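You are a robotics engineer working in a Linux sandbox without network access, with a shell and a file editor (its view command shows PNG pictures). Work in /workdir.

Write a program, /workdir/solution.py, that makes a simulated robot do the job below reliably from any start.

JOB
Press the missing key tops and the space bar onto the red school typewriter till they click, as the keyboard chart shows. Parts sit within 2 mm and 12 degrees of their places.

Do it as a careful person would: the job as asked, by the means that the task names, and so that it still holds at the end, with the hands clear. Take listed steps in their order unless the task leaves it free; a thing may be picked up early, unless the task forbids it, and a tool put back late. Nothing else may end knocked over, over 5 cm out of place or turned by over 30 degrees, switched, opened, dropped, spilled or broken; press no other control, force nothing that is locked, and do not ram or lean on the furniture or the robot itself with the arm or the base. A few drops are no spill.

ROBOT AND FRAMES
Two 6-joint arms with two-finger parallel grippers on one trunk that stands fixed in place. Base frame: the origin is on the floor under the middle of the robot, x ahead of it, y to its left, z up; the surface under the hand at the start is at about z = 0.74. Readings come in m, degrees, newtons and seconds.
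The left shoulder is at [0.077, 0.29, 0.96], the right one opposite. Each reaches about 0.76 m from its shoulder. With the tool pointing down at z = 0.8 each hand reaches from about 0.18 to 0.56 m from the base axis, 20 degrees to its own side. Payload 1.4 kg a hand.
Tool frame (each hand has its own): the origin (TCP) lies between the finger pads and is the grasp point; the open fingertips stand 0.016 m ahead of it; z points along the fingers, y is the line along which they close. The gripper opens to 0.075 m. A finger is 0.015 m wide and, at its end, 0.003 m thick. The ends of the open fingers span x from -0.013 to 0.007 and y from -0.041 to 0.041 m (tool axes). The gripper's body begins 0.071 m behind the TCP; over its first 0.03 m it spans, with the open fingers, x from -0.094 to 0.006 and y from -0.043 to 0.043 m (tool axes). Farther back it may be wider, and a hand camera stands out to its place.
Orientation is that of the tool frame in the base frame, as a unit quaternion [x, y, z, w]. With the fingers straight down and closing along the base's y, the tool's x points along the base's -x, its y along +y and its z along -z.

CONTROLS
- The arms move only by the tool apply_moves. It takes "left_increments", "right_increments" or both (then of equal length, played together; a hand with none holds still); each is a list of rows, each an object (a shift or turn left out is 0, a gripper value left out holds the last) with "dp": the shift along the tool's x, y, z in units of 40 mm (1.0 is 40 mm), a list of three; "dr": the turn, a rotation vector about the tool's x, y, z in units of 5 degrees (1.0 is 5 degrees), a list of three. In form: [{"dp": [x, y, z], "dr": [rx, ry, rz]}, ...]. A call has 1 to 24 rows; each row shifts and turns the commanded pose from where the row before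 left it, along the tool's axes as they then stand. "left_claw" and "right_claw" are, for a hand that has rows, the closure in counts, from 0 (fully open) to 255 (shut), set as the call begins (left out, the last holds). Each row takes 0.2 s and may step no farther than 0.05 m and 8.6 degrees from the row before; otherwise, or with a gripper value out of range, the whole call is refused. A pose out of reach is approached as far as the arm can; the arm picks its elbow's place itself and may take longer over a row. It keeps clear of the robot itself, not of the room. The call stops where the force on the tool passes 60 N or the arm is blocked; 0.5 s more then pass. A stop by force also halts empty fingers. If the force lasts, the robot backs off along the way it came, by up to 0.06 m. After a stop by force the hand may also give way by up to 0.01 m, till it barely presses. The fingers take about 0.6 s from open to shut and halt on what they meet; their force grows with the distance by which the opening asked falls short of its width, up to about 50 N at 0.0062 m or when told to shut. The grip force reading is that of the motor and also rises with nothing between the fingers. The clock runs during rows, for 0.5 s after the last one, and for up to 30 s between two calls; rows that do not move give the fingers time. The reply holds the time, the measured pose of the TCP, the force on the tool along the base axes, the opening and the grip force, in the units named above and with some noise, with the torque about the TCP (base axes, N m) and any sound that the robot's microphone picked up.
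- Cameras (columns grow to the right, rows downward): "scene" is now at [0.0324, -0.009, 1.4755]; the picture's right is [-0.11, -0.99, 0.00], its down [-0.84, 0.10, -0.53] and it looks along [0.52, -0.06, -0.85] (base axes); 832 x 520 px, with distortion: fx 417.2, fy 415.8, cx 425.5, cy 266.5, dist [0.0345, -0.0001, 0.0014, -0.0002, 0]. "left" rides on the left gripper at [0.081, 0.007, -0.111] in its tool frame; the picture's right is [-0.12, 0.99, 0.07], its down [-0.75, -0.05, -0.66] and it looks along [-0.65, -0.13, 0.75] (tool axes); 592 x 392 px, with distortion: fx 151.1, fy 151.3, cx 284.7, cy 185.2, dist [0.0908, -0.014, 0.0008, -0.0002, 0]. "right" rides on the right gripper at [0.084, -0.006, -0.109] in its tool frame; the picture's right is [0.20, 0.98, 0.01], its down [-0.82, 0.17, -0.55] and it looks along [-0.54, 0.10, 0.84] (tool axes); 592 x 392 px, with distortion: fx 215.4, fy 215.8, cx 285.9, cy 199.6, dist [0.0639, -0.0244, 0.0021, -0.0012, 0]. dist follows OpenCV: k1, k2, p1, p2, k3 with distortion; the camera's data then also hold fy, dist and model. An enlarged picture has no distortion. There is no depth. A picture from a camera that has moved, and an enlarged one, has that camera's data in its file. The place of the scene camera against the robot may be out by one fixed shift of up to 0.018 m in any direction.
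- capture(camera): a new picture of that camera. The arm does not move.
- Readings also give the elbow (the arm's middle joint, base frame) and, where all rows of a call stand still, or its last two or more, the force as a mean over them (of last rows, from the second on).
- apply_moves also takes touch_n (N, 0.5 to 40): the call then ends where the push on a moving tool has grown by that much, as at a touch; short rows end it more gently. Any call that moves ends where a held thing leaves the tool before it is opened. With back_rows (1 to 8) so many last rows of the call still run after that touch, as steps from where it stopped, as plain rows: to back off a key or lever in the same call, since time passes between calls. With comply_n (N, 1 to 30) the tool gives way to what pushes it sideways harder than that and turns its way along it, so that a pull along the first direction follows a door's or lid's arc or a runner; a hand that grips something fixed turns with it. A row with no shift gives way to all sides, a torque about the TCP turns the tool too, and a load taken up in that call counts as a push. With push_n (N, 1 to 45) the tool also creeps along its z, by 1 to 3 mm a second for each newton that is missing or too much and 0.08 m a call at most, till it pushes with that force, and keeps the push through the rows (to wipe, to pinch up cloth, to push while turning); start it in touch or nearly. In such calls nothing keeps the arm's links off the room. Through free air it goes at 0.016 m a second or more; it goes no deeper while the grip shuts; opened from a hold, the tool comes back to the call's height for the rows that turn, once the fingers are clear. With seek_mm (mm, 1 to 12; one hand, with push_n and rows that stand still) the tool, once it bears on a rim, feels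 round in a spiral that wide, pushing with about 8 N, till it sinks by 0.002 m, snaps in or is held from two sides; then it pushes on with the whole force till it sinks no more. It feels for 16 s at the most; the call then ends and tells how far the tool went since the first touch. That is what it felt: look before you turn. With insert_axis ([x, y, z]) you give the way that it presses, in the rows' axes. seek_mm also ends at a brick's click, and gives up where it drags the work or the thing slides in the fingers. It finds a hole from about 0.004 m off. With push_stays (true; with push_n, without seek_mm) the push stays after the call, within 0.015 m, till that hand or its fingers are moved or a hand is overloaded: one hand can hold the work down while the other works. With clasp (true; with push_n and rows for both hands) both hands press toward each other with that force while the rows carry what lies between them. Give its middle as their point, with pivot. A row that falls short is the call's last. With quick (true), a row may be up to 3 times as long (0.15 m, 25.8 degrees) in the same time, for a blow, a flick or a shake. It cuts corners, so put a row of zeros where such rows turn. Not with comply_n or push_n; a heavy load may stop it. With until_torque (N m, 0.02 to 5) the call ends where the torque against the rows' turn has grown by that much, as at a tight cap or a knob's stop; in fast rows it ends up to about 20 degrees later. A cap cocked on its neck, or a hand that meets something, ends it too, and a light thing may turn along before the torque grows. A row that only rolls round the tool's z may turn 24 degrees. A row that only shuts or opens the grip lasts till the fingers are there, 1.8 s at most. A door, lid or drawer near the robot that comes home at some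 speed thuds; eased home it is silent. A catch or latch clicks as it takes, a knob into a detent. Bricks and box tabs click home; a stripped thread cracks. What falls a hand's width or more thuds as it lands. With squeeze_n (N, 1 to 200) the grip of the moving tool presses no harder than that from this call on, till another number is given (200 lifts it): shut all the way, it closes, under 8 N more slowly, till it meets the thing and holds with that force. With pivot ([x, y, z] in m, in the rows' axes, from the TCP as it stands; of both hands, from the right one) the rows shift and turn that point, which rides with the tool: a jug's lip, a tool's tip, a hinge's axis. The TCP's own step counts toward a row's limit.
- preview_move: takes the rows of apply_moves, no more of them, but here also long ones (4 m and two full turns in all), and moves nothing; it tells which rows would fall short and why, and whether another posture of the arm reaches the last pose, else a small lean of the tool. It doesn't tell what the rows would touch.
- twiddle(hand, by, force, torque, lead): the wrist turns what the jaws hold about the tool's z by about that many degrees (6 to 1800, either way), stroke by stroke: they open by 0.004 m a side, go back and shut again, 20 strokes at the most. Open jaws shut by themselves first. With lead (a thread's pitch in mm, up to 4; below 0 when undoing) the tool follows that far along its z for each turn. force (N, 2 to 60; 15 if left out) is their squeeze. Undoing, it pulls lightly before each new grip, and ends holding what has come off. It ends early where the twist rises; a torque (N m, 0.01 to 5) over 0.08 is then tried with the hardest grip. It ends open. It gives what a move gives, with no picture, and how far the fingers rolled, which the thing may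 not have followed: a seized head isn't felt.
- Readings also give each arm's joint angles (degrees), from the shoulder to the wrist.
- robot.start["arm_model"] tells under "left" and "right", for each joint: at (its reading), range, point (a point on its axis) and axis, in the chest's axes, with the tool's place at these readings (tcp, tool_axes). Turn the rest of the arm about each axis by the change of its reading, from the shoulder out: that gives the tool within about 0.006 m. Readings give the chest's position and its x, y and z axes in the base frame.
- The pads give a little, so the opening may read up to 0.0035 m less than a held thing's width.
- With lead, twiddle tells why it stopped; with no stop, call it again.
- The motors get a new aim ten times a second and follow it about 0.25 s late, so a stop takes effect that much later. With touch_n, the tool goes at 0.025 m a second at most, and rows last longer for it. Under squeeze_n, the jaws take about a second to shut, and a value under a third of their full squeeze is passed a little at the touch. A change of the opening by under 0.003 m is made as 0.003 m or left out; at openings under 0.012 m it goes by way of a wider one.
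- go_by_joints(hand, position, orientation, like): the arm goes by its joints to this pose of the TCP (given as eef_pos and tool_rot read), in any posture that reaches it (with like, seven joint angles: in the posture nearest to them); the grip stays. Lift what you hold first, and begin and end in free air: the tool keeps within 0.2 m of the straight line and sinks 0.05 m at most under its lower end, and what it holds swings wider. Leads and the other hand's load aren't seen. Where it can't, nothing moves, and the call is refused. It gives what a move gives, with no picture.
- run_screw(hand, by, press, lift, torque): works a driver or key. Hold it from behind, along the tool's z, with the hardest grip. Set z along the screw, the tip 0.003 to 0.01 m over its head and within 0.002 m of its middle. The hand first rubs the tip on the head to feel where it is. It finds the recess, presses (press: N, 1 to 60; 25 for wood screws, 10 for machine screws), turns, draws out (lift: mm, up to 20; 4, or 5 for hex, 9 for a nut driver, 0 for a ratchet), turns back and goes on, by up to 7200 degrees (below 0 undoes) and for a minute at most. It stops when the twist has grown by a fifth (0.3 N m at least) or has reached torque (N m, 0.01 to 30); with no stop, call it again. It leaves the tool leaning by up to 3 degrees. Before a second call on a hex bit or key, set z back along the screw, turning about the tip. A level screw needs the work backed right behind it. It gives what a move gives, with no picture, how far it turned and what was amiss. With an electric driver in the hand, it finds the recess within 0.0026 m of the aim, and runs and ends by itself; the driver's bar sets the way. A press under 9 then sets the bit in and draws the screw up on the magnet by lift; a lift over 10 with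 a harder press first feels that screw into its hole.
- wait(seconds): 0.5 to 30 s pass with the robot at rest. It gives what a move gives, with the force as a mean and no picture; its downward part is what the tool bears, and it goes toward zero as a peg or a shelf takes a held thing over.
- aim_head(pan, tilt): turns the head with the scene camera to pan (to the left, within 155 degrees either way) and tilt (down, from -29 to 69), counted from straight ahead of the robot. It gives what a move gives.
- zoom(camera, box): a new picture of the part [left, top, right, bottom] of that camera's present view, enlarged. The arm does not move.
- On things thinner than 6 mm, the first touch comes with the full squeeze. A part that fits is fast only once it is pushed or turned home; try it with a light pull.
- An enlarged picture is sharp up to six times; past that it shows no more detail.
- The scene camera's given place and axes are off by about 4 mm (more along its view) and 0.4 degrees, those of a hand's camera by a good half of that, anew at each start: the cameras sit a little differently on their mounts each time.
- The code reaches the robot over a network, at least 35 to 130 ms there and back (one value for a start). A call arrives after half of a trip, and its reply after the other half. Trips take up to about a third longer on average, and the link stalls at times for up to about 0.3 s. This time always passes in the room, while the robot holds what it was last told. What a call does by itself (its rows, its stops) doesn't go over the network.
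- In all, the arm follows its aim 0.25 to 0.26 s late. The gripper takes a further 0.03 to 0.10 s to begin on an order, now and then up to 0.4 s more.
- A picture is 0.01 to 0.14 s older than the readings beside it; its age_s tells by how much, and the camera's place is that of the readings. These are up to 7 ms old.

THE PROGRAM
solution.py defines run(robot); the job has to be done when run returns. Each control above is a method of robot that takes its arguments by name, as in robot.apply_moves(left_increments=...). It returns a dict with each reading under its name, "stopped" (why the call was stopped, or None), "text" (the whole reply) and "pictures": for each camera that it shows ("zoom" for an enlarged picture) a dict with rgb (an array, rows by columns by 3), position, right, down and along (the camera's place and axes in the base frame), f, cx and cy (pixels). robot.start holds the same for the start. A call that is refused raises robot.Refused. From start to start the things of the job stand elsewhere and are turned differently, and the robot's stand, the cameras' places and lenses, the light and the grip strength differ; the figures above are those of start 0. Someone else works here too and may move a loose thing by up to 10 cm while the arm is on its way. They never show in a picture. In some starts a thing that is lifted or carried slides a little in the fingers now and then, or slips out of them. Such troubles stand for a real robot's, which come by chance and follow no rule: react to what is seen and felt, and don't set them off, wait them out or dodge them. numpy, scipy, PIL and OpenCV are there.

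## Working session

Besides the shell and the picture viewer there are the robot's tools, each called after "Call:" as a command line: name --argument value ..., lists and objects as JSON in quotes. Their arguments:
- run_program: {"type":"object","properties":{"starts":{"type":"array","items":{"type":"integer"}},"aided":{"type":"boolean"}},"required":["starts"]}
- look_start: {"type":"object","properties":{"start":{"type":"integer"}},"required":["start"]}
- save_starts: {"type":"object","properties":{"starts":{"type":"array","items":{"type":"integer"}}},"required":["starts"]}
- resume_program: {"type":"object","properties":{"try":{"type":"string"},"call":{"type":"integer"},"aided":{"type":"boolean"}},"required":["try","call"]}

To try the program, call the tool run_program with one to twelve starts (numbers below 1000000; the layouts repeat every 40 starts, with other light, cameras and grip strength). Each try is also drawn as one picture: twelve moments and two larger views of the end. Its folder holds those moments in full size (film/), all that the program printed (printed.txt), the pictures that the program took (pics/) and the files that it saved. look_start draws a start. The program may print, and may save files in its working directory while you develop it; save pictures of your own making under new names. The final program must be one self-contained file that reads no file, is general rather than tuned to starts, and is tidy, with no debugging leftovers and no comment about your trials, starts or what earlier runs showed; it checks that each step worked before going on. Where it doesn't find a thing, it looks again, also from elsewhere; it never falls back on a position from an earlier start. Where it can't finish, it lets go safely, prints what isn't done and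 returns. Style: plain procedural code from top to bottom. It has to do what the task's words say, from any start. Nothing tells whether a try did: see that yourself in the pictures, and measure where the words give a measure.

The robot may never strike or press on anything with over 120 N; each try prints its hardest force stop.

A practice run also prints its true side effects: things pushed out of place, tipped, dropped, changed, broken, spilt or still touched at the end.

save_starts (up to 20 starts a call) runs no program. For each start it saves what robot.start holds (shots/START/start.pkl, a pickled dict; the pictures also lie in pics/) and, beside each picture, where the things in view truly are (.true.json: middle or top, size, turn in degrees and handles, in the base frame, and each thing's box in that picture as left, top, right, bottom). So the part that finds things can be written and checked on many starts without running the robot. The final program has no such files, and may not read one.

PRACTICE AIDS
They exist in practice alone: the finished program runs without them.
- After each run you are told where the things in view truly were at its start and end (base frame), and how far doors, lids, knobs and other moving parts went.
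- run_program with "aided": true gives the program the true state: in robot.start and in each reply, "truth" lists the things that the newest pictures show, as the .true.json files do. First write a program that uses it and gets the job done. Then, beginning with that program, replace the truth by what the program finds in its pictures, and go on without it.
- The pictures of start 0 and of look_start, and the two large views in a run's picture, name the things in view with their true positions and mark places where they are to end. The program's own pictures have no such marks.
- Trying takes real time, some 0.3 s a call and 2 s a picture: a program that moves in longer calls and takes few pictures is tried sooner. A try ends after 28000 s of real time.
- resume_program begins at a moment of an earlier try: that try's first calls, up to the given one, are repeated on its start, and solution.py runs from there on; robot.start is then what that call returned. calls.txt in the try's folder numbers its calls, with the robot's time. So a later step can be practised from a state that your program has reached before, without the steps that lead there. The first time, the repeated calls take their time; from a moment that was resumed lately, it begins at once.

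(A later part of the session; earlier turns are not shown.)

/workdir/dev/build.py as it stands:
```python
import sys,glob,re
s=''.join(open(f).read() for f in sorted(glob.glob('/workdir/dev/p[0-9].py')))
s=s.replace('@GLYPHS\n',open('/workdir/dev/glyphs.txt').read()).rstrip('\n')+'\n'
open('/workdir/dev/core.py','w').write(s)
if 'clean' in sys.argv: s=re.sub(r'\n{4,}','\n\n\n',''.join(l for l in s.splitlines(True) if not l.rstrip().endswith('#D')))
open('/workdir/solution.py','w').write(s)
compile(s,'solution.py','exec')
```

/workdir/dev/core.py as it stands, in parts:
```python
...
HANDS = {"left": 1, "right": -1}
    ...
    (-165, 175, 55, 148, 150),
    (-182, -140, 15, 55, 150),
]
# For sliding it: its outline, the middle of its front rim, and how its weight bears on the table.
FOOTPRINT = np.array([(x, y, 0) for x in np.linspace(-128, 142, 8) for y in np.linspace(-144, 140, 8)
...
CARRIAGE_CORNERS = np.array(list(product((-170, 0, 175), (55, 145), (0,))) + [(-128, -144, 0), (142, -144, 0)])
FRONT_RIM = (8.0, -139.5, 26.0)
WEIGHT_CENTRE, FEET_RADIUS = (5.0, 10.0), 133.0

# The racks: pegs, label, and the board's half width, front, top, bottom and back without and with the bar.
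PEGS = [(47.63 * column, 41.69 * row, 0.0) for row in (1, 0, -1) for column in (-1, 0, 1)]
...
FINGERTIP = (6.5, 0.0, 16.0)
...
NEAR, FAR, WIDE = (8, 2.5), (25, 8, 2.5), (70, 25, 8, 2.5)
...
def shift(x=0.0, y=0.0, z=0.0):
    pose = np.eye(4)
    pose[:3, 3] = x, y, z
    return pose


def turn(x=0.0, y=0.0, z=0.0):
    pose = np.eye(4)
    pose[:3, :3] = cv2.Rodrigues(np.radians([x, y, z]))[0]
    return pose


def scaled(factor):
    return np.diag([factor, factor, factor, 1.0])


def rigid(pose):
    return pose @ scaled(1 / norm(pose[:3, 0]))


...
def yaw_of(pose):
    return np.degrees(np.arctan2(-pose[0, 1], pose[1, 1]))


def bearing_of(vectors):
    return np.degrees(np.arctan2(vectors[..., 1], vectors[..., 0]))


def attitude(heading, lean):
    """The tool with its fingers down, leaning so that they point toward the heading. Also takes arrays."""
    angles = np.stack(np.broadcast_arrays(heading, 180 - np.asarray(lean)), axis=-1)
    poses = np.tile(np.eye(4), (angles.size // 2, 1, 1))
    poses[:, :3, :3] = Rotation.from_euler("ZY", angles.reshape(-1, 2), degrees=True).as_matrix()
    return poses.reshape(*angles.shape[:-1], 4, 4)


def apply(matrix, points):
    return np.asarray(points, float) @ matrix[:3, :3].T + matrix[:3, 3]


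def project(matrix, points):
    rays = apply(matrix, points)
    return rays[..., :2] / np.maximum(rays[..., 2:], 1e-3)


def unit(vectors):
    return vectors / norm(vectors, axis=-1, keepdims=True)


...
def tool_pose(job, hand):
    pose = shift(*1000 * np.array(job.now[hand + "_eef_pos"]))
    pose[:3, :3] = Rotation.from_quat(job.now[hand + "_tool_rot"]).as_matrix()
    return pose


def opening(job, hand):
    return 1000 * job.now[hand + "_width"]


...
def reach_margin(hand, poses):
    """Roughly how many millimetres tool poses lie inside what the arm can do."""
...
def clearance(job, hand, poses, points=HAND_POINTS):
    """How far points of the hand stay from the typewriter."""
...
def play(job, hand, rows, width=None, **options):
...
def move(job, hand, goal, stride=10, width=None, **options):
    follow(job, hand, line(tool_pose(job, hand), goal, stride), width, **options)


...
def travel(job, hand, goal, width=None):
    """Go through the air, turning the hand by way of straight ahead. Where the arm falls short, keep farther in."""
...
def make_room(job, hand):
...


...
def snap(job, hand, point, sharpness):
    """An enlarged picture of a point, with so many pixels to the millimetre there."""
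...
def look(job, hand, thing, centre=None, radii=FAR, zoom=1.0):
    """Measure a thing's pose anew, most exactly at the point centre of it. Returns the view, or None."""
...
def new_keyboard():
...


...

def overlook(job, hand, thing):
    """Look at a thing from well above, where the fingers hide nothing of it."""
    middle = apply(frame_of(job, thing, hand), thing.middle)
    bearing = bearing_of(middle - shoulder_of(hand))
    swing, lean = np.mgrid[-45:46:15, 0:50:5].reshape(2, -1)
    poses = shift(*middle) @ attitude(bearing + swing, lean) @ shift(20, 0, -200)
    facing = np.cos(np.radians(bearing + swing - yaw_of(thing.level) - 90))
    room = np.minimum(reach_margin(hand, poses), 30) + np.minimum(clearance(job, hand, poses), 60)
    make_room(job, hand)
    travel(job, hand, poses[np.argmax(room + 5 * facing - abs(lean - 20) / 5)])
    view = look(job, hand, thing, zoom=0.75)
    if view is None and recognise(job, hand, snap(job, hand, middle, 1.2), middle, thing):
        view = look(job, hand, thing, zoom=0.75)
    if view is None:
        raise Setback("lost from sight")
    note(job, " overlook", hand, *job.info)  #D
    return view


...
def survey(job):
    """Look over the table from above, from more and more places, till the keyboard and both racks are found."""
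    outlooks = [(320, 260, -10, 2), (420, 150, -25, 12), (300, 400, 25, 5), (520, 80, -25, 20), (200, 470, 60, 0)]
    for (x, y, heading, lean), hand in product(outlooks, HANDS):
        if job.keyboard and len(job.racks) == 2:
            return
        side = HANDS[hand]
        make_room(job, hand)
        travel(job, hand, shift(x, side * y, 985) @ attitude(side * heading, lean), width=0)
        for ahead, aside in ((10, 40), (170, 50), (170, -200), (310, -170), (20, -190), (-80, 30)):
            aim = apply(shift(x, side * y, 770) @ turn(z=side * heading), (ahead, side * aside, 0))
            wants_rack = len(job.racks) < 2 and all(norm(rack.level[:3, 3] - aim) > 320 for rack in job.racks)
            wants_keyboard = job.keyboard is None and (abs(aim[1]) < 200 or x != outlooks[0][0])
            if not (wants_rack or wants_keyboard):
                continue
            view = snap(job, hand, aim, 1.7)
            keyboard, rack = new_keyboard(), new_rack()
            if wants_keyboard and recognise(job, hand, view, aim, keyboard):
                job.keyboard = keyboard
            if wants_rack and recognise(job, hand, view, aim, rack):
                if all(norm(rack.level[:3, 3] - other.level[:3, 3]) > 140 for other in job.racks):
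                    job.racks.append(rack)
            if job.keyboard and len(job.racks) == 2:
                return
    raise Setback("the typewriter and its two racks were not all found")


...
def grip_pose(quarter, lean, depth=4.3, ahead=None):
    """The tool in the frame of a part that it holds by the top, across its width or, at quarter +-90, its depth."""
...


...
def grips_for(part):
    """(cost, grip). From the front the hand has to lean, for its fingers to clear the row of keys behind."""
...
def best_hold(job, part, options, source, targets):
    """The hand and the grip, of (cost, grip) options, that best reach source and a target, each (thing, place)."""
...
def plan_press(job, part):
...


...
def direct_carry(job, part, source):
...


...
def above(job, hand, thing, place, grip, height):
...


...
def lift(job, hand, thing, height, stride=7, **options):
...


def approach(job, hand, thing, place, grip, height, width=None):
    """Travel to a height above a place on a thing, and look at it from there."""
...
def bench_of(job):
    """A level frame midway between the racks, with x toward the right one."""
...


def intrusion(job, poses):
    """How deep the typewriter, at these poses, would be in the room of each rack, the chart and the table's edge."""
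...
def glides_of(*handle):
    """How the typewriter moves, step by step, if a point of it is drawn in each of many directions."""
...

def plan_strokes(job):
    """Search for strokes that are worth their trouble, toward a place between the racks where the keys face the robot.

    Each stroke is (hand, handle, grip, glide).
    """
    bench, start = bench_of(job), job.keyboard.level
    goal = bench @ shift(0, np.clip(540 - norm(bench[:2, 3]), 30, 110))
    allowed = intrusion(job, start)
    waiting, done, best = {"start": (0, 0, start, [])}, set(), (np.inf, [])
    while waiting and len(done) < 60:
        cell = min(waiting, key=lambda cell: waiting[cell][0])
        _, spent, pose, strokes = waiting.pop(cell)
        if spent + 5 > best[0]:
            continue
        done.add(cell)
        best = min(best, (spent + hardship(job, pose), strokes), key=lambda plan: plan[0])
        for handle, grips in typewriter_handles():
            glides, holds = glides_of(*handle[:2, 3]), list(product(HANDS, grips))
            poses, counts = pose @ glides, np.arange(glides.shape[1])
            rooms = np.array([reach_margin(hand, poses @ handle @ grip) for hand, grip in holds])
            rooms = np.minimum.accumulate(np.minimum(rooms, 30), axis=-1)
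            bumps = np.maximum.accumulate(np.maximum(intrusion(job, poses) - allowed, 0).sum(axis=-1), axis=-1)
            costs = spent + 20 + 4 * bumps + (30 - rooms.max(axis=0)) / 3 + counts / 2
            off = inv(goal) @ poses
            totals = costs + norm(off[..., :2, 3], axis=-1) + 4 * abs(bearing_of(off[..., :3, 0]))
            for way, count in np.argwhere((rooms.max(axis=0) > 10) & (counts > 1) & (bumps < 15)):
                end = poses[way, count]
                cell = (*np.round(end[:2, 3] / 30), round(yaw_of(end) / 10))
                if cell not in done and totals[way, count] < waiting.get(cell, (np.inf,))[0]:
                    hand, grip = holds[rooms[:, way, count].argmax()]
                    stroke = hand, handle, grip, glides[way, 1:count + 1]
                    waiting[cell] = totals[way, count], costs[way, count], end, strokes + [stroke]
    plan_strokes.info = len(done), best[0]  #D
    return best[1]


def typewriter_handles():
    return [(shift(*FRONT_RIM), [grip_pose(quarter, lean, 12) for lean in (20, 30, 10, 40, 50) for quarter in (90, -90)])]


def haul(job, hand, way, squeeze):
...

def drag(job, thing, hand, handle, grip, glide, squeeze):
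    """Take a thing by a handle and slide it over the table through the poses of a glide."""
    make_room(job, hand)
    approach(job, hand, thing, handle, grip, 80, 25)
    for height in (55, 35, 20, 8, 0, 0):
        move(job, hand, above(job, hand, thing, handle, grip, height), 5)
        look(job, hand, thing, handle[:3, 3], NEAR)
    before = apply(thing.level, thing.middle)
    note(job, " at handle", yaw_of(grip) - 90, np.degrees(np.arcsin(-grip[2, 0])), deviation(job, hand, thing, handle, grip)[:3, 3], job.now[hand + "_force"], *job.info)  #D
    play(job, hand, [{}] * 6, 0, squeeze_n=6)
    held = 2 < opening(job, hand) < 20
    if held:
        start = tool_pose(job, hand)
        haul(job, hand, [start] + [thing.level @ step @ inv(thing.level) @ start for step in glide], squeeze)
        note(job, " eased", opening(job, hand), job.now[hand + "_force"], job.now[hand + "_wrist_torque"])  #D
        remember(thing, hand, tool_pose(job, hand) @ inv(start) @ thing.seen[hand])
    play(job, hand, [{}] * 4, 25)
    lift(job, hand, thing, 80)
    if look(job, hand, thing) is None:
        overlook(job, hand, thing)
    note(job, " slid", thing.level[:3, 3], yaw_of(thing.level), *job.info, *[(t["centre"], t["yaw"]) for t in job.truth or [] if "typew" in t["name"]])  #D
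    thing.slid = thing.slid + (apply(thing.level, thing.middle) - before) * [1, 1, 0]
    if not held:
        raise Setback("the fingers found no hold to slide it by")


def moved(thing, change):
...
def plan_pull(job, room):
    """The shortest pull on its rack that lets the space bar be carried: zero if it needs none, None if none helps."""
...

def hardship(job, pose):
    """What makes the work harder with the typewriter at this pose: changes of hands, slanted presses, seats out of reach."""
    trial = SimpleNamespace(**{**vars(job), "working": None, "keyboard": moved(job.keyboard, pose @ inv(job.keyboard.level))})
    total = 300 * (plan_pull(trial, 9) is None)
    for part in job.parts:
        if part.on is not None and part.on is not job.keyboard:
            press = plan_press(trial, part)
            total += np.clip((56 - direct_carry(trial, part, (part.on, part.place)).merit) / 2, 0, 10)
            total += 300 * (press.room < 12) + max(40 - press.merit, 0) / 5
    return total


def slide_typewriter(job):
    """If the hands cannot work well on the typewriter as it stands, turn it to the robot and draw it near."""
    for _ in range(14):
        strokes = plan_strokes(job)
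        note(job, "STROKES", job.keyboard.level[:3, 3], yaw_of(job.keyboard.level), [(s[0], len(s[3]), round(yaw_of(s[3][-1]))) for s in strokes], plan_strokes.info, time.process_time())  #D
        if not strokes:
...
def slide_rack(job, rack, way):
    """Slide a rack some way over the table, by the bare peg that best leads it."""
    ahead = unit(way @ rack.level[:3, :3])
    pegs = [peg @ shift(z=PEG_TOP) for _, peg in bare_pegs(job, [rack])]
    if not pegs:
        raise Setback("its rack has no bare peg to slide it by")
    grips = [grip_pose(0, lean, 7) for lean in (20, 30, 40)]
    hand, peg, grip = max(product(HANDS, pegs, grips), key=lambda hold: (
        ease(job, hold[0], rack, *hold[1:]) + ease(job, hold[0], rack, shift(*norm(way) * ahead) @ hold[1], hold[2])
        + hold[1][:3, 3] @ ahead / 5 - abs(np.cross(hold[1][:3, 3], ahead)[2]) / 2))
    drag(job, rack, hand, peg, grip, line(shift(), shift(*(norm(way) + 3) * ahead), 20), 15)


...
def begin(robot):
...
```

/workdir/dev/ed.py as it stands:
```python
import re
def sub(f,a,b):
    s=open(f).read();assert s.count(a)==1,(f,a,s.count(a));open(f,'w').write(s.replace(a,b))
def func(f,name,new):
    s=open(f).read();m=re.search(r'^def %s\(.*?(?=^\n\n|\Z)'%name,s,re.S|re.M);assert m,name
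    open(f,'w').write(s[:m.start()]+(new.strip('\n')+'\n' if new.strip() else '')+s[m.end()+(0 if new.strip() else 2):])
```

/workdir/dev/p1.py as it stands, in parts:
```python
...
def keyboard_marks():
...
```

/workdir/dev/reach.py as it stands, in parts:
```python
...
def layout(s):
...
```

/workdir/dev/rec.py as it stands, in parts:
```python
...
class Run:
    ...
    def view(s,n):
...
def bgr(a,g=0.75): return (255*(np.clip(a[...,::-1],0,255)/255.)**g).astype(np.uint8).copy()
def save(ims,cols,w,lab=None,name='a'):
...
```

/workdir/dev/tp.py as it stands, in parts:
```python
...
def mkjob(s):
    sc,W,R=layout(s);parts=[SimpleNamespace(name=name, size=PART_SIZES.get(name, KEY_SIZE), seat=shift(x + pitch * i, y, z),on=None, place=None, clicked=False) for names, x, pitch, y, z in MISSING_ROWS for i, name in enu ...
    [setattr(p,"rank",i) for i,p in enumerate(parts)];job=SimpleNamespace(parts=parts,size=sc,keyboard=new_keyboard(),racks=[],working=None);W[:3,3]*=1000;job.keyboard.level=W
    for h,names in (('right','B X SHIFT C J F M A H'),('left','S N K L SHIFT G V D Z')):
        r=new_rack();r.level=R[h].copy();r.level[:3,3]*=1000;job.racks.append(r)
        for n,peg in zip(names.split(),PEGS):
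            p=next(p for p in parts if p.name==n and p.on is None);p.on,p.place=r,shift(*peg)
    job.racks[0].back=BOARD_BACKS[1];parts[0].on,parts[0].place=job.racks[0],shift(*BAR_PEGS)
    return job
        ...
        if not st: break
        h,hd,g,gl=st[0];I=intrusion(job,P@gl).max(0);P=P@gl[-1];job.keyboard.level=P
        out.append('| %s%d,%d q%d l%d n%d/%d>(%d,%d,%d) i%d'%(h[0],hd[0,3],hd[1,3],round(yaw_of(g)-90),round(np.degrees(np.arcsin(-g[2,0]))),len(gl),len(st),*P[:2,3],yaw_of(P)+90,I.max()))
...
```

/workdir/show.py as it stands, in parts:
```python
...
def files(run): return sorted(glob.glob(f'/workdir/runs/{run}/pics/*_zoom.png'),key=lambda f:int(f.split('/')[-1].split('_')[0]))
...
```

View /workdir/tmp/a.png

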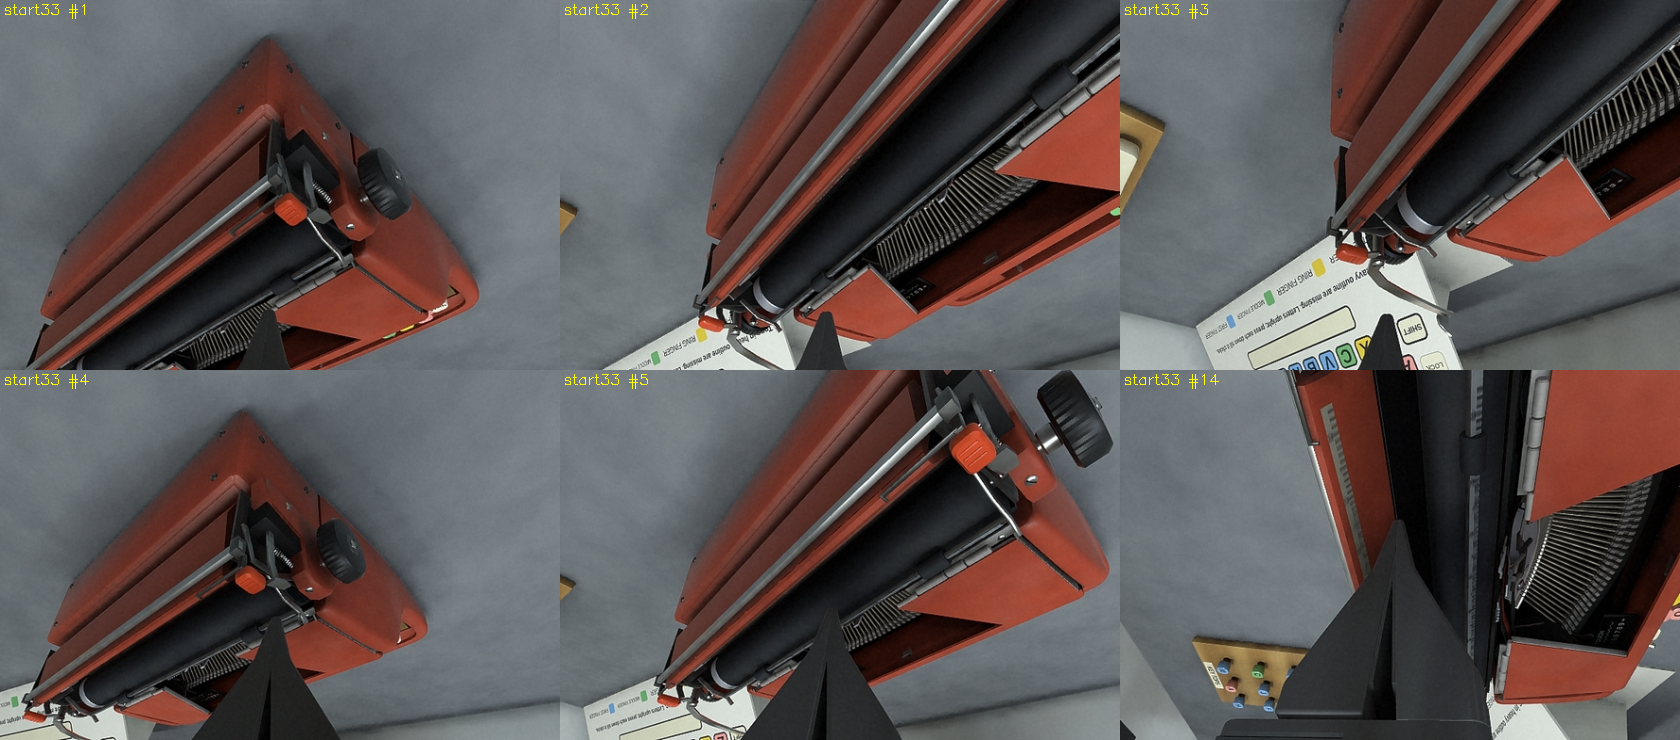

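```bash
cd /workdir/dev; cat > x1.py <<'E'


def run(robot):
    cv2.setNumThreads(1)
    job = begin(robot)
    t = next(t for t in robot.start["truth"] if "red school" in t["name"])
    sc = t["size"][0] / 0.35
    W = shift(*1000 * np.array(t["centre"][:2]), 1000 * t["foot_top_z"][0]) @ turn(z=t["yaw"]) @ scaled(sc)
    job.size = sc
    job.keyboard = new_keyboard(); job.keyboard.level = rigid(W)
    series = [[(90, y) for y in range(156, -40, -8)], [(x, 75) for x in range(186, 110, -8)], [(160, y) for y in range(130, 20, -10)], [(x, -90) for x in range(156, 115, -8)]]
    for spots, hand in zip(series, ("right", "right", "right", "left")):
      out = []
      make_room(job, hand)
      for i, (x, y) in enumerate(spots):
        p = apply(W, (x, y, 160 if y > -60 else 110))
        lean = np.arange(10, 50, 5)
        poses = shift(*p) @ attitude((yaw_of(W) + 360) % 360 - 180, lean) @ shift(*-np.array(FINGERTIP))
        room = np.minimum(np.minimum(reach_margin(hand, shift(z=-70) @ poses), reach_margin(hand, poses)), 20)
        k = np.argmax(room - lean / 50)
        with suppress(Setback):
            i or travel(job, hand, poses[k], 0)
            move(job, hand, poses[k]); move(job, hand, poses[k])
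            for _ in range(3):
                z = tool_pose(job, hand)[2, 3]
                move(job, hand, shift(z=-95) @ poses[k], 4, touch_n=5)
                if z - tool_pose(job, hand)[2, 3] < 1.5: break
            q = apply(inv(W) @ tool_pose(job, hand), FINGERTIP)
            snap(job, hand, tool_pose(job, hand)[:3, 3], 3.0)
            out.append("%d,%d:%d" % tuple(q))
            move(job, hand, poses[k])
      print(job.shots, lean[k], *out)
E
cat core.py x1.py > ../solution.py
```

```text
(no output)
```

Call:
run_program --starts '[27]' --aided true

```text
start 27: the program ran to its end; ended at 476 s after 340 calls; force stops 0; side effects: none; picture: runs/029_start27/film.png
truly, at the start (base frame, m): red school typewriter middle [0.668, 0.001, 0.809], turned -179.0 degrees; space bar middle [0.574, -0.316, 0.756], turned 87.0 degrees; letter s key top middle [0.536, 0.303, 0.755], turned -100.0 degrees; letter d key top middle [0.448, 0.271, 0.755], turned -100.0 degrees; letter f key top middle [0.49, -0.358, 0.755], turned -93.0 degrees; letter g key top middle [0.48, 0.218, 0.755], turned -100.0 degrees; letter h key top middle [0.449, -0.356, 0.755], turned -93.0 degrees; letter k key top middle [0.52, 0.211, 0.755], turned -100.0 degrees; letter z key top middle [0.44, 0.225, 0.755], turned -100.0 degrees; letter b key top middle [0.536, -0.268, 0.755], turned -93.0 degrees; letter n key top middle [0.528, 0.257, 0.755], turned -100.0 degrees; letter m key top middle [0.454, -0.263, 0.755], turned -93.0 degrees; shift key top middle [0.488, 0.264, 0.755], turned -100.0 degrees; shift key top middle [0.531, -0.361, 0.755], turned -93.0 degrees; key top rack middle [0.485, 0.264, 0.744], turned -100.0 degrees; key top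 rack middle [0.504, -0.313, 0.744], turned -93.0 degrees
truly, at the end (base frame, m): red school typewriter middle [0.668, 0.001, 0.809], turned -179.0 degrees; space bar middle [0.574, -0.316, 0.756], turned 87.0 degrees; letter a key top middle [0.452, -0.31, 0.755], turned -93.0 degrees; letter d key top middle [0.448, 0.271, 0.755], turned -100.0 degrees; letter f key top middle [0.49, -0.358, 0.755], turned -93.0 degrees; letter g key top middle [0.48, 0.218, 0.755], turned -100.0 degrees; letter h key top middle [0.449, -0.356, 0.755], turned -93.0 degrees; letter j key top middle [0.493, -0.312, 0.755], turned -93.0 degrees; letter z key top middle [0.44, 0.225, 0.755], turned -100.0 degrees; letter x key top middle [0.533, -0.314, 0.755], turned -93.0 degrees; letter c key top middle [0.495, -0.265, 0.755], turned -93.0 degrees; letter b key top middle [0.536, -0.268, 0.755], turned -93.0 degrees; letter m key top middle [0.454, -0.263, 0.755], turned -93.0 degrees; shift key top middle [0.531, -0.361, 0.755], turned -93.0 degrees; key top rack middle [0.485, 0.264, 0.744], turned -100.0 degrees; key top rack middle [0.504, -0.313, 0.744], turned -93.0 degrees
25 45 86,162:73 87,154:91 90,140:134 89,130:128 87,121:115 90,113:103 89,109:99 91,100:116 86,93:116 83,78:111 88,74:104 90,69:107 89,59:111 89,51:110 90,45:109 89,37:109 90,27:108 90,20:107 89,13:106 76,-3:100 74,-13:103 79,-24:89 88,-22:100 89,-26:153 84,-37:82
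35 30 183,66:74 174,65:76 164,65:77 161,68:84 155,73:106 142,73:104 138,76:104 128,74:106 122,74:105 112,75:105
46 25 159,129:141 161,119:144 159,110:153 158,100:120 159,89:120 160,80:114 160,69:87 159,59:92 160,50:82 160,40:83 162,30:80
52 25 156,-90:30 149,-90:32 139,-91:49 131,-89:53 125,-90:55 114,-90:50
```

```bash
cd /workdir; python3 dev/sh.py 4 420 029_start27 2 3 4 6 8 28 30 50
```

```text
(no output)
```

View /workdir/tmp/a.png

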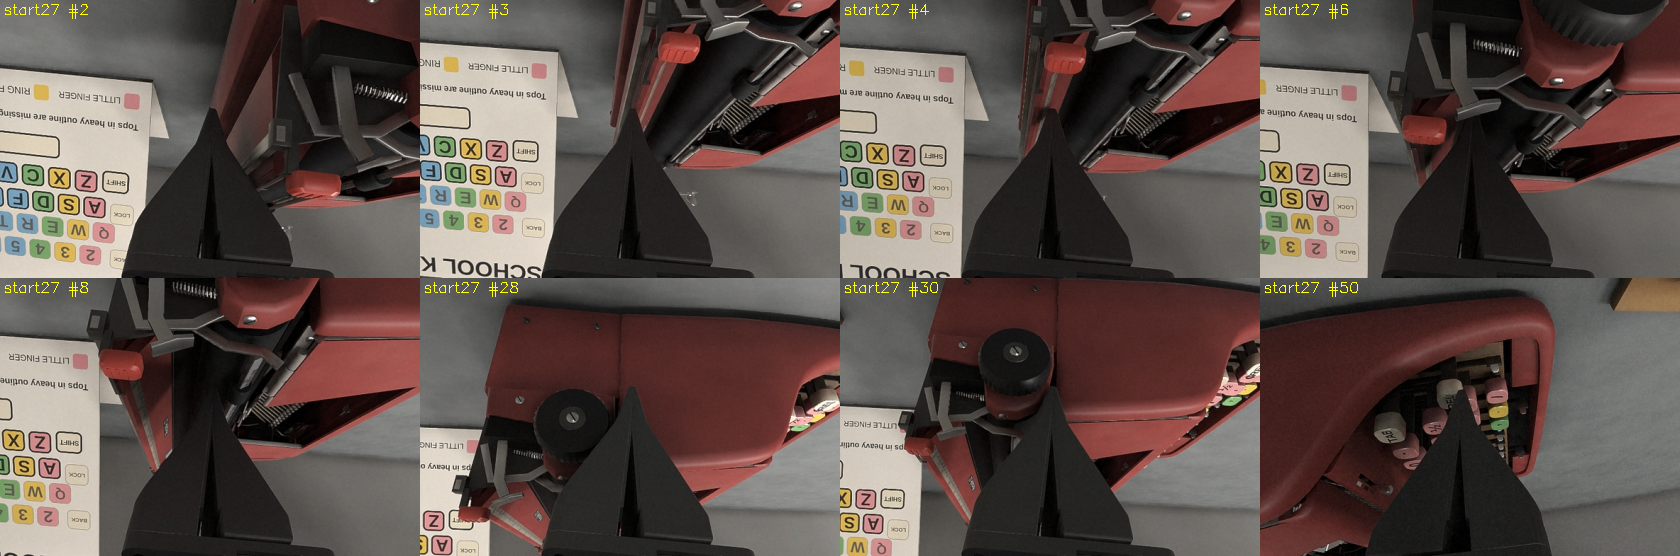

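```bash
cd /workdir/dev; cat > t18.py <<'E'
from rec import *
ims=[];lab=[]
for X in (175,-161):
  c=[]
  for run in glob.glob('/workdir/runs/02[347]_*'):
    run=run.split('/')[-1];R=Run(run)
    for n,s in R.shot.items():
        if s.get('pose') is None or s['back'] or n>len(R.files): continue
        eye=apply(inv(s['pose']),s['eye'][:3,3]);d=unit(eye-[X,92,100])
        f=R.files[n-1];p=json.load(open(f[:-4]+'.json'))
        q=apply(inv(s['eye'])@s['pose'],[X,92,100]);u=q[:2]/q[2]*p['f']+[p['cx'],p['cy']]
        if q[2]>0 and 20<u[0]<570 and 20<u[1]<370 and d[0]*np.sign(X)>0: c.append((d[0]*np.sign(X),run,n))
  c.sort(reverse=True);seen=set();k=0
  for d,run,n in c:
    if run in seen: continue
    seen.add(run);R=Run(run);v=R.view(n);P=R.shot[n]['pose']
    im=bgr(v.rgb,.6)
    for a in np.radians(np.arange(0,360,20)): cv2.circle(im,tuple(np.int32(project(v.matrix@P,[X,92+20*np.cos(a),100+20*np.sin(a)]))),1,(0,255,0),-1)
    ims.append(im);lab.append('%s %d %.2f'%(run,n,d));k+=1
    if k==3:break
save(ims,3,500,lab)
E
python3 t18.py
```

```text
Traceback (most recent call last):
  File "/workdir/dev/t18.py", line 21, in <module>
    save(ims,3,500,lab)
    ~~~~^^^^^^^^^^^^^^^
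  File "/workdir/dev/rec.py", line 20, in save
    cv2.imwrite(f'/workdir/tmp/{name}.png',mosaic(ims,cols,w,lab or ['']*len(ims)))
                                           ~~~~~~^^^^^^^^^^^^^^^^^^^^^^^^^^^^^^^^^
  File "/workdir/mos.py", line 4, in mosaic
    H=max(i.shape[0] for i in ims);W=max(i.shape[1] for i in ims)
ValueError: max() iterable argument is empty
```

View /workdir/tmp/a.png

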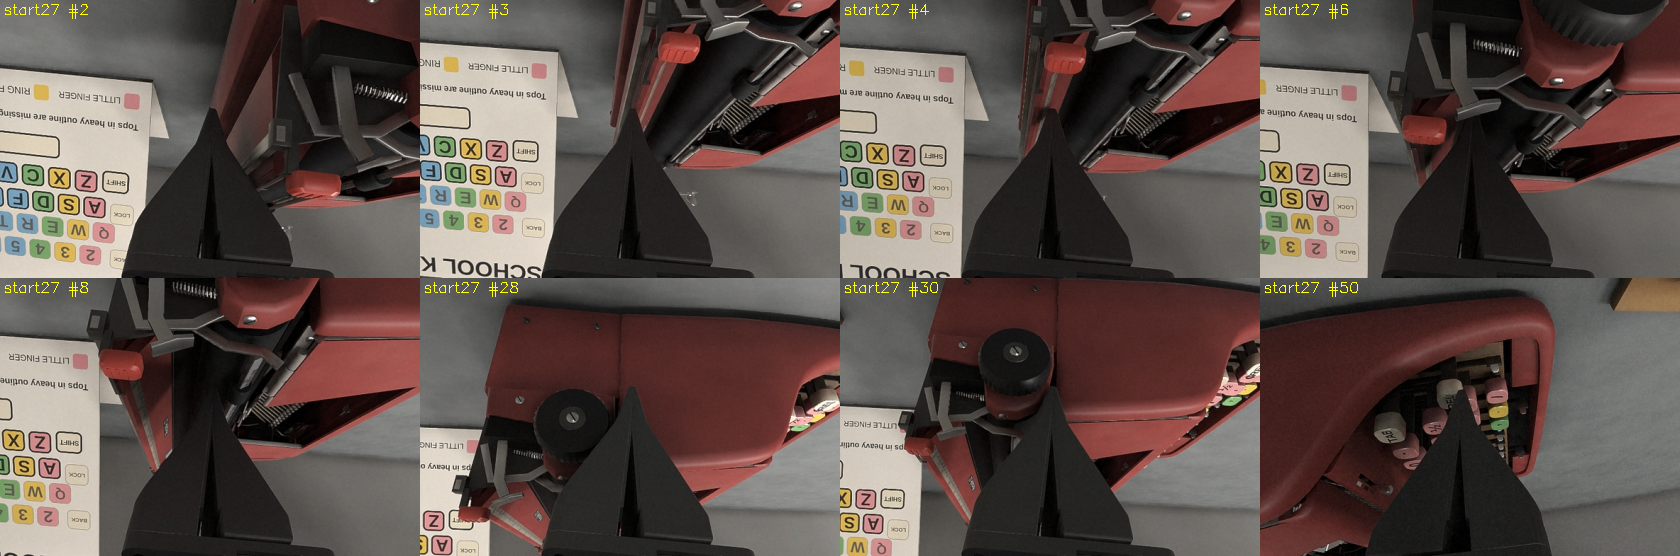

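```bash
cd /workdir/dev; cat > t18.py <<'E'
from rec import *
from reach import layout
ims=[];lab=[]
def draw(im,M):
    for X in (175,158,-161,-144):
      for a in np.radians(np.arange(0,360,20)): cv2.circle(im,tuple(np.int32(M([X,92+20*np.cos(a),100+20*np.sin(a)]))),1,(0,255,0),-1)
    for q in [(142,140,8),(-128,140,8),(142,-144,8),(-128,-144,8)]+[m[1][:3,3] for m in keyboard_marks()]: cv2.circle(im,tuple(np.int32(M(q))),2,(255,255,0),-1)
c=[]
for s in range(40):
    st=pickle.load(open(f'/workdir/shots/{s}/start.pkl','rb'))
    try: sc,W,_=layout(s)
    except Exception: continue
    W=W@scaled(sc/1000)
    for h in ('left','right','scene'):
      p=json.load(open(f'/workdir/shots/{s}/pics/000_{h}.json'));p={**st['pictures'][h],**{k:p[k] for k in ('dist','fy') if k in p}}
      A=np.array([p['right'],p['down'],p['along']]);K=np.array([[p['f'],0,p['cx']],[0,p.get('fy',p['f']),p['cy']],[0,0,1]])
      for X in (175,-161):
        q=A@(apply(W,[X,92,100])-p['position'])
        if h=='scene' and q[2]>0: c.append((p['f']/q[2],s,X,p,A,K,W))
c.sort(key=lambda x:-x[0])
for _,s,X,p,A,K,W in c[:12]:
    M=lambda x:cv2.projectPoints(np.array([A@(apply(W,x)-p['position'])]),np.zeros(3),np.zeros(3),K,np.array(p.get('dist',[0]*5),float))[0].ravel()
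    u=M([X,50,80]);im=cv2.warpAffine(bgr(p['rgb'],.6),np.array([[3,0,150-3*u[0]],[0,3,150-3*u[1]]]),(300,300),flags=cv2.INTER_CUBIC)
    draw(im,lambda x:(M(x)-u)*3+150);ims.append(im);lab.append('%d %d'%(s,X))
save(ims,6,280,lab)
E
python3 t18.py
```

```text
(no output)
```

View /workdir/tmp/a.png

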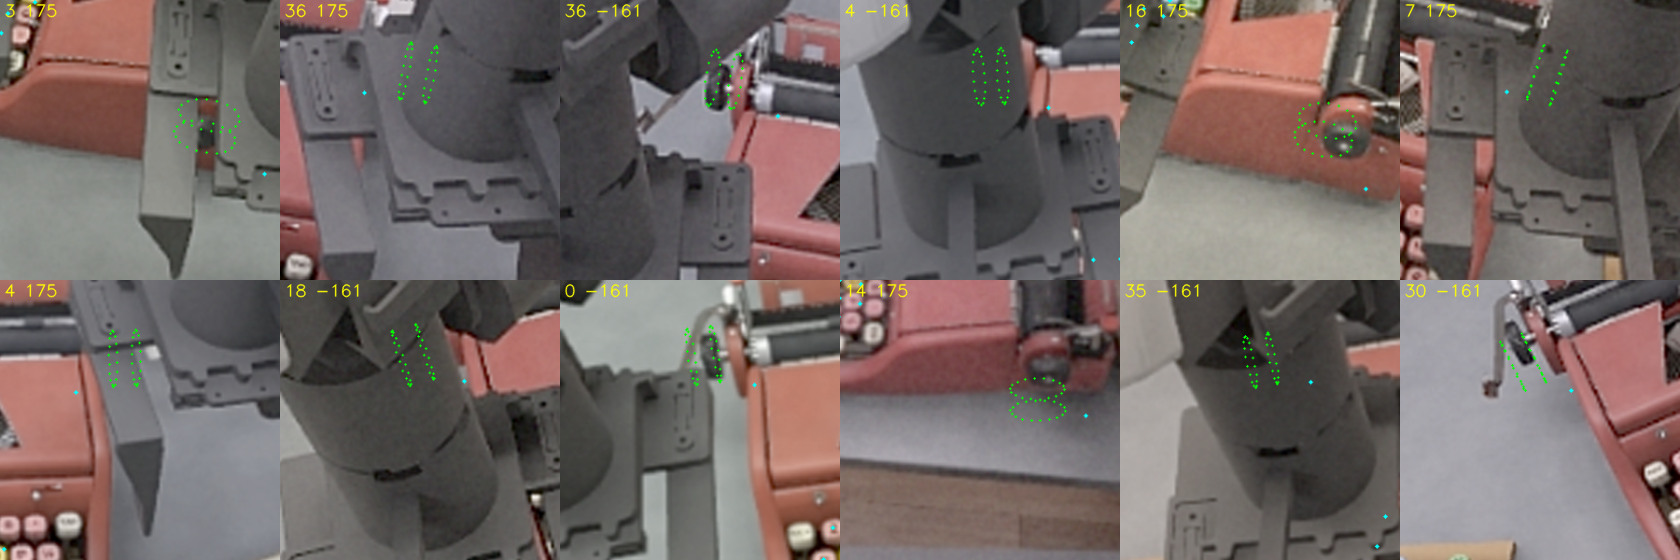

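```bash
cd /workdir/dev; cat > e25.py <<'E'
from ed import *
sub('p0.py','''# For sliding it: its outline, the middle of its front rim, and how its weight bears on the table.''','''# For sliding it: its outline, how its weight bears on the table, and where to take it with which opening:
# by its front rim or by the top of its paper table.''')
sub('p0.py','''FRONT_RIM = (8.0, -139.5, 26.0)
WEIGHT_CENTRE, FEET_RADIUS = (5.0, 10.0), 133.0
''','''WEIGHT_CENTRE, FEET_RADIUS = (5.0, 10.0), 133.0
HANDLES = [((8.0, -139.5, 26.0), 25), ((-95.0, 133.0, 130.0), 60), ((105.0, 133.0, 130.0), 60)]
''')
sub('p0.py','(-182, -140, 15, 55, 150),','(-182, -140, 15, 130, 150),')
func('p6.py','typewriter_handles','')
func('p6.py','plan_strokes','''
def plan_strokes(job):
    """Search for strokes that are worth their trouble, toward a place between the racks where the keys face the robot.

    Each stroke is (hand, handle, grip, glide, opening).
    """
    bench, start = bench_of(job), job.keyboard.level
    goal = bench @ shift(0, np.clip(540 - norm(bench[:2, 3]), 30, 110))
    allowed = intrusion(job, start)
    grips = [grip_pose(quarter, lean, 12) for lean in (20, 30, 10, 40, 50) for quarter in (90, -90)]
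    handles = [(shift(*place), width, [(hand, grip) for hand, grip in product(HANDS, grips)
                                       if clearance(job, None, start @ shift(*place) @ grip) > 10])
               for place, width in HANDLES]
    waiting, done, best = {"start": (0, 0, start, [])}, set(), (np.inf, [])
    while waiting and len(done) < (60 if best[0] < 400 else 200):
        cell = min(waiting, key=lambda cell: waiting[cell][0])
        _, spent, pose, strokes = waiting.pop(cell)
        if spent + 5 > best[0]:
            continue
        done.add(cell)
        best = min(best, (spent + hardship(job, pose), strokes), key=lambda plan: plan[0])
        for handle, width, holds in handles:
            glides = glides_of(*handle[:2, 3])
            poses, counts = pose @ glides, np.arange(glides.shape[1])
            rooms = np.array([reach_margin(hand, poses @ handle @ grip) for hand, grip in holds])
            rooms = np.minimum.accumulate(np.minimum(rooms, 30), axis=-1)
            raised = np.array([reach_margin(hand, shift(z=50) @ poses @ handle @ grip) for hand, grip in holds])
            rooms = np.minimum(rooms, 8 + np.minimum(raised, raised[..., :1]))
            bumps = np.maximum.accumulate(np.maximum(intrusion(job, poses) - allowed, 0).sum(axis=-1), axis=-1)
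            costs = spent + 15 + width / 5 + 4 * bumps + (30 - rooms.max(axis=0)) / 3 + counts / 2
            off = inv(goal) @ poses
            totals = costs + norm(off[..., :2, 3], axis=-1) + 4 * abs(bearing_of(off[..., :3, 0]))
            for way, count in np.argwhere((rooms.max(axis=0) > 10) & (counts > 1) & (bumps < 15)):
                end = poses[way, count]
                cell = (*np.round(end[:2, 3] / 30), round(yaw_of(end) / 10))
                if cell not in done and totals[way, count] < waiting.get(cell, (np.inf,))[0]:
                    hand, grip = holds[rooms[:, way, count].argmax()]
                    stroke = hand, handle, grip, glides[way, 1:count + 1], width
                    waiting[cell] = totals[way, count], costs[way, count], end, strokes + [stroke]
    plan_strokes.info = len(done), best[0]  #D
    return best[1]
''')
sub('p6.py','def drag(job, thing, hand, handle, grip, glide, squeeze):','def drag(job, thing, hand, handle, grip, glide, width, squeeze):')
sub('p6.py','''    make_room(job, hand)
    approach(job, hand, thing, handle, grip, 80, 25)
    for height in (55, 35, 20, 8, 0, 0):
        move(job, hand, above(job, hand, thing, handle, grip, height), 5)
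        look(job, hand, thing, handle[:3, 3], NEAR)
''','''    overlook(job, hand, thing)
    travel(job, hand, above(job, hand, thing, handle, grip, 80 - handle[2, 3] / 4), width)
    for height in (45, 30, 20, 8, 0, 0):
        look(job, hand, thing, zoom=0.75)
        move(job, hand, above(job, hand, thing, handle, grip, height), 5)
    snap(job, hand, tool_pose(job, hand)[:3, 3], 2)  #D
''')
sub('p6.py','held = 2 < opening(job, hand) < 20','held = 2 < opening(job, hand) < 0.8 * width')
sub('p6.py','''    play(job, hand, [{}] * 4, 25)
    lift(job, hand, thing, 80)
    if look(job, hand, thing) is None:
        overlook(job, hand, thing)
''','''    play(job, hand, [{}] * 4, opening(job, hand) + 16)
    lift(job, hand, thing, 80 - handle[2, 3] / 4)
    overlook(job, hand, thing)
''')
sub('p6.py','ahead), 20), 15)','ahead), 20), 25, 15)')
func('p6.py','hardship','''
def hardship(job, pose):
    """What makes the work harder with the typewriter at this pose: changes of hands, slants, places out of reach."""
    keyboard = moved(job.keyboard, pose @ inv(job.keyboard.level))
    trial = SimpleNamespace(**{**vars(job), "working": None, "keyboard": keyboard})
    askew = abs(yaw_of(inv(bench_of(job)) @ pose))
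    if askew > 70:
        return 20000 + askew * 10
    total = 300 * (plan_pull(trial, 9) is None)
    for part in job.parts:
        if part.on is not None and part.on is not job.keyboard:
            source, press = (part.on, part.place), plan_press(trial, part)
            carry = direct_carry(trial, part, source)
            total += np.clip((56 - carry.merit) / 2, 0, 12) + max(48 - press.merit, 0) / 5 + 300 * (press.room < 12)
            total += 300 * (carry.room < 10 and best_hold(trial, part, grips_for(part), source, [source]).room < 10)
    return total
''')
sub('p3.py','''    swing, lean = np.mgrid[-45:46:15, 0:50:5].reshape(2, -1)
    poses = shift(*middle) @ attitude(bearing + swing, lean) @ shift(20, 0, -200)
    facing = np.cos(np.radians(bearing + swing - yaw_of(thing.level) - 90))
    room = np.minimum(reach_margin(hand, poses), 30) + np.minimum(clearance(job, hand, poses), 60)
    make_room(job, hand)
    travel(job, hand, poses[np.argmax(room + 5 * facing - abs(lean - 20) / 5)])
''','''    swing, lean, farther = np.mgrid[-45:46:15, 0:60:5, 0:121:20].reshape(3, -1)
    poses = shift(*middle) @ attitude(bearing + swing, lean) @ [shift(20 - 1.2 * way, 0, -200 - way) for way in farther]
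    facing = np.cos(np.radians(bearing + swing - yaw_of(thing.level) - 90))
    steepness = bearing_of((inv(thing.level) @ poses @ job.mounts[hand])[:, 1:3, 3] - thing.middle[1:])
    reach = reach_margin(hand, poses)
    room = np.minimum(reach, 30) + 5 * np.minimum(reach, 10) + np.minimum(clearance(job, hand, poses), 60)
    merit = room + 5 * facing - abs(lean - 20) / 5 - farther / 6 + 6 * np.minimum(steepness, 65)
    make_room(job, hand)
    travel(job, hand, poses[merit.argmax()])
''')
sub('p3.py','''    outlooks = [(320, 260, -10, 2), (420, 150, -25, 12), (300, 400, 25, 5), (520, 80, -25, 20), (200, 470, 60, 0)]
    for (x, y, heading, lean), hand in product(outlooks, HANDS):''','''    outlooks = [(320, 260, 985, -10, 2), (420, 150, 985, -25, 12), (300, 400, 985, 25, 5),
                (600, 130, 1020, -18, 40), (520, 80, 985, -25, 20), (200, 470, 985, 60, 0)]
    for (x, y, z, heading, lean), hand in product(outlooks, HANDS):''')
sub('p3.py','shift(x, side * y, 985)','shift(x, side * y, z)')
E
python3 e25.py; python3 build.py; sed -i 's/h,hd,g,gl=st\[0\]/h,hd,g,gl,_=st[0]/; s/clicked=False)/clicked=False,failed=[])/' tp.py; python3 -c "
from core import *
print(reach_margin('left',shift(600,130,1020)@attitude(-18,40)))"; python3 tp.py 19 33 27 3 16 37 17 8 20 24
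```

```text
10.168393654894942
19 21683 | r-95,133 q-90 l30 n10/6>(569,-125,183) i4 | l105,133 q90 l20 n5/5>(489,-106,197) i0 | r-95,133 q90 l20 n6/4>(547,-83,221) i0 | l105,133 q90 l40 n6/3>(482,-132,241) i14 | l8,-139 q90 l30 n7/2>(420,-107,-88) i11 | r105,133 q90 l20 n4/1>(466,-79,-75) i0 => 84 F A pull 0 58s
33 21685 | l105,133 q90 l20 n10/3>(479,-3,227) i9 | l105,133 q90 l20 n4/4>(437,-38,241) i3 | l8,-139 q90 l20 n8/3>(365,-12,-84) i0 | r-95,133 q90 l30 n7/2>(438,-1,-57) i0 | r105,133 q90 l40 n8/1>(499,-14,-23) i0 => 17  pull 0 36s
27 20894 | l8,-139 q90 l40 n8/3>(592,-12,-54) i0 | r105,133 q90 l50 n4/2>(623,-21,-37) i0 | r8,-139 q90 l30 n7/1>(556,-61,-9) i0 => 12  pull 0 23s
3 20955 | l8,-139 q90 l20 n10/3>(480,88,-53) i18 | r105,133 q90 l50 n7/2>(536,43,-26) i0 | l8,-139 q-90 l20 n6/1>(459,14,-4) i0 => 2  pull 0 18s
16 20921 | r105,133 q90 l50 n6/6>(735,56,-64) i6 | r105,133 q90 l50 n4/6>(728,107,-78) i0 | r105,133 q90 l50 n4/5>(681,77,268) i0 | r105,133 q90 l40 n3/3>(684,46,-79) i0 | l8,-139 q90 l30 n9/2>(585,57,-42) i0 | l8,-139 q-90 l10 n7/1>(578,-12,-13) i2 => 26 sp pull 0 48s
37 20875 | l8,-139 q90 l40 n8/2>(570,2,-58) i0 | l8,-139 q90 l10 n7/1>(544,-62,-29) i0 => 12  pull 0 12sTraceback (most recent call last):
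  File "/workdir/dev/tp.py", line 15, in <module>
    job=mkjob(s);t=time.time();P=job.keyboard.level;out=[];a0=hardship(job,P)
  File "/workdir/dev/tp.py", line 8, in mkjob
    r=new_rack();r.level=R[h].copy();r.level[:3,3]*=1000;job.racks.append(r)
                         ~^^^
KeyError: 'left'
```

```bash
cd /workdir/dev; cat > e26.py <<'E'
from ed import *
func('p6.py','plan_strokes','''
def strokes_from(job, pose):
    """What one hand can do with the typewriter at a pose: (cost, pose after it, (hand, handle, grip, glide, opening))."""
    grips = [grip_pose(quarter, lean, 12) for lean in (20, 30, 10, 40, 50) for quarter in (90, -90)]
    allowed = intrusion(job, job.keyboard.level)
    for place, width in HANDLES:
        handle, glides = shift(*place), glides_of(*place[:2])
        holds = [(hand, grip) for hand, grip in product(HANDS, grips) if reach_margin(hand, pose @ handle @ grip) > 10
                 and clearance(job, None, job.keyboard.level @ handle @ grip) > 10]
        if not holds:
            continue
        poses = pose @ glides
        low, raised = (np.array([reach_margin(hand, shift(z=height) @ poses @ handle @ grip) for hand, grip in holds])
                       for height in (0, 50))
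        rooms = np.minimum(np.minimum.accumulate(low, axis=-1), 8 + np.minimum(raised, raised[..., :1])).clip(max=30)
        bumps = np.maximum.accumulate(np.maximum(intrusion(job, poses) - allowed, 0).sum(axis=-1), axis=-1)
        for way, count in np.argwhere((rooms.max(axis=0) > 10) & (bumps < 15)):
            if count > 1:
                hand, grip = holds[rooms[:, way, count].argmax()]
                cost = 20 + width / 10 + 4 * bumps[way, count] - rooms[:, way, count].max() / 3 + count / 2
                yield cost, poses[way, count], (hand, handle, grip, glides[way, 1:count + 1], width)


def plan_strokes(job):
    """Search for strokes that are worth their trouble, toward a place between the racks where the keys face the robot."""
    bench, start = bench_of(job), job.keyboard.level
    to_goal = inv(bench @ shift(0, np.clip(540 - norm(bench[:2, 3]), 30, 110)))
    plans, best = [(0, 0, start, [])], (hardship(job, start), [])
    for _ in range(8):
        cells = {}
        for _, spent, pose, strokes in plans:
            for cost, end, stroke in strokes_from(job, pose):
                off = to_goal @ end
                promise = spent + cost + norm(off[:2, 3]) + 4 * abs(yaw_of(off))
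                cell = (*np.round(end[:2, 3] / 35), round(yaw_of(end) / 12))
                if spent + cost < best[0] and promise < cells.get(cell, (np.inf,))[0]:
                    cells[cell] = promise, spent + cost, end, strokes + [stroke]
        plans = sorted(cells.values(), key=lambda plan: plan[0])[:30]
        for _, spent, pose, strokes in plans[:12]:
            best = min(best, (spent + hardship(job, pose), strokes), key=lambda plan: plan[0])
    plan_strokes.info = best[0]  #D
    return best[1]
''')
E
python3 e26.py; python3 build.py; (python3 tp.py 19 27 3 8 10 15 20 21 > /tmp/a.txt & python3 tp.py 33 16 37 23 24 28 29 30 14 34; wait; cat /tmp/a.txt)
```

```text
33 21685 | l105,133 q90 l20 n10/5>(444,25,219) i0 | r-95,133 q90 l20 n4/4>(463,-25,232) i3 | l8,-139 q90 l20 n9/3>(374,-32,-89) i4 | r-95,133 q90 l30 n7/2>(422,-1,-60) i0 | r105,133 q90 l40 n9/1>(491,-16,-22) i0 => 14  pull 0 33s
16 20921 | l105,133 q90 l50 n7/6>(763,170,257) i0 | l105,133 q90 l50 n5/5>(680,126,250) i0 | r105,133 q90 l50 n7/3>(674,54,-81) i5 | l8,-139 q90 l30 n9/3>(576,69,-44) i1 | r105,133 q90 l50 n2/2>(592,56,-37) i0 | l8,-139 q-90 l10 n8/1>(557,-11,-2) i0 => 12 sp pull 0 49s
37 20875 | l8,-139 q90 l40 n6/2>(594,29,-69) i0 | l8,-139 q90 l10 n10/1>(550,-59,-27) i0 => 12  pull 0 11s
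23 426 | r8,-139 q90 l20 n5/2>(580,-101,0) i16 | l8,-139 q-90 l30 n3/1>(568,-73,-12) i0 => 312 sp pull 25 49s
24 719 | l8,-139 q-90 l20 n6/1>(583,78,12) i5 => 319 sp pull 80 40s
28 405 | l8,-139 q-90 l40 n5/1>(547,-51,-2) i33 => 318 sp pull 25 32s
29 104 | r8,-139 q90 l20 n5/1>(554,-75,-6) i5 => 17  pull 0 5s
30 685 | l8,-139 q-90 l20 n3/1>(584,95,17) i0 => 321 sp pull 0 34s
14 20837 | l8,-139 q90 l20 n2/4>(471,62,263) i0 | r105,133 q90 l30 n9/3>(557,91,-61) i7 | r105,133 q90 l50 n6/2>(599,44,-37) i1 | l8,-139 q-90 l10 n8/1>(469,49,-13) i0 => 11  pull 0 28s
34 79 | l-95,133 q-90 l40 n6/2>(560,48,38) i0 | l8,-139 q-90 l20 n6/1>(534,99,13) i0 => 25 K pull 0 12s
19 21683 | r-95,133 q-90 l30 n7/6>(629,-85,182) i0 | l105,133 q90 l40 n7/5>(535,-85,206) i0 | r-95,133 q90 l30 n7/4>(599,-15,230) i2 | l105,133 q90 l50 n6/3>(629,-50,255) i1 | r105,133 q90 l30 n8/2>(632,-132,-72) i3 | r8,-139 q90 l30 n10/1>(523,-137,-31) i0 => 19  pull 0 43s
27 20894 | r105,133 q90 l40 n4/3>(698,-5,-72) i0 | l8,-139 q90 l40 n5/2>(653,-22,-50) i0 | r8,-139 q90 l40 n9/1>(562,-60,-13) i0 => 12  pull 0 17s
3 20955 | r105,133 q90 l40 n8/3>(643,40,-61) i29 | l8,-139 q90 l20 n7/2>(550,61,-35) i6 | l8,-139 q-90 l10 n8/1>(445,33,-6) i0 => 2  pull 0 13s
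8 176 | r8,-139 q90 l20 n5/1>(569,-62,-15) i22 => 14  pull 0 5s
10 63 | l8,-139 q-90 l20 n4/1>(534,35,3) i14 => 11  pull 0 2s
15 74 | l8,-139 q-90 l30 n4/1>(554,-14,-4) i11 => 2  pull 0 2s
20 121 | r8,-139 q90 l20 n4/1>(593,-65,-13) i39 => 19 sp pull 0 6s
21 396 | l8,-139 q-90 l40 n4/2>(665,-13,0) i1 | l8,-139 q-90 l40 n4/1>(585,-14,0) i2 => 313 sp pull 25 49s
```

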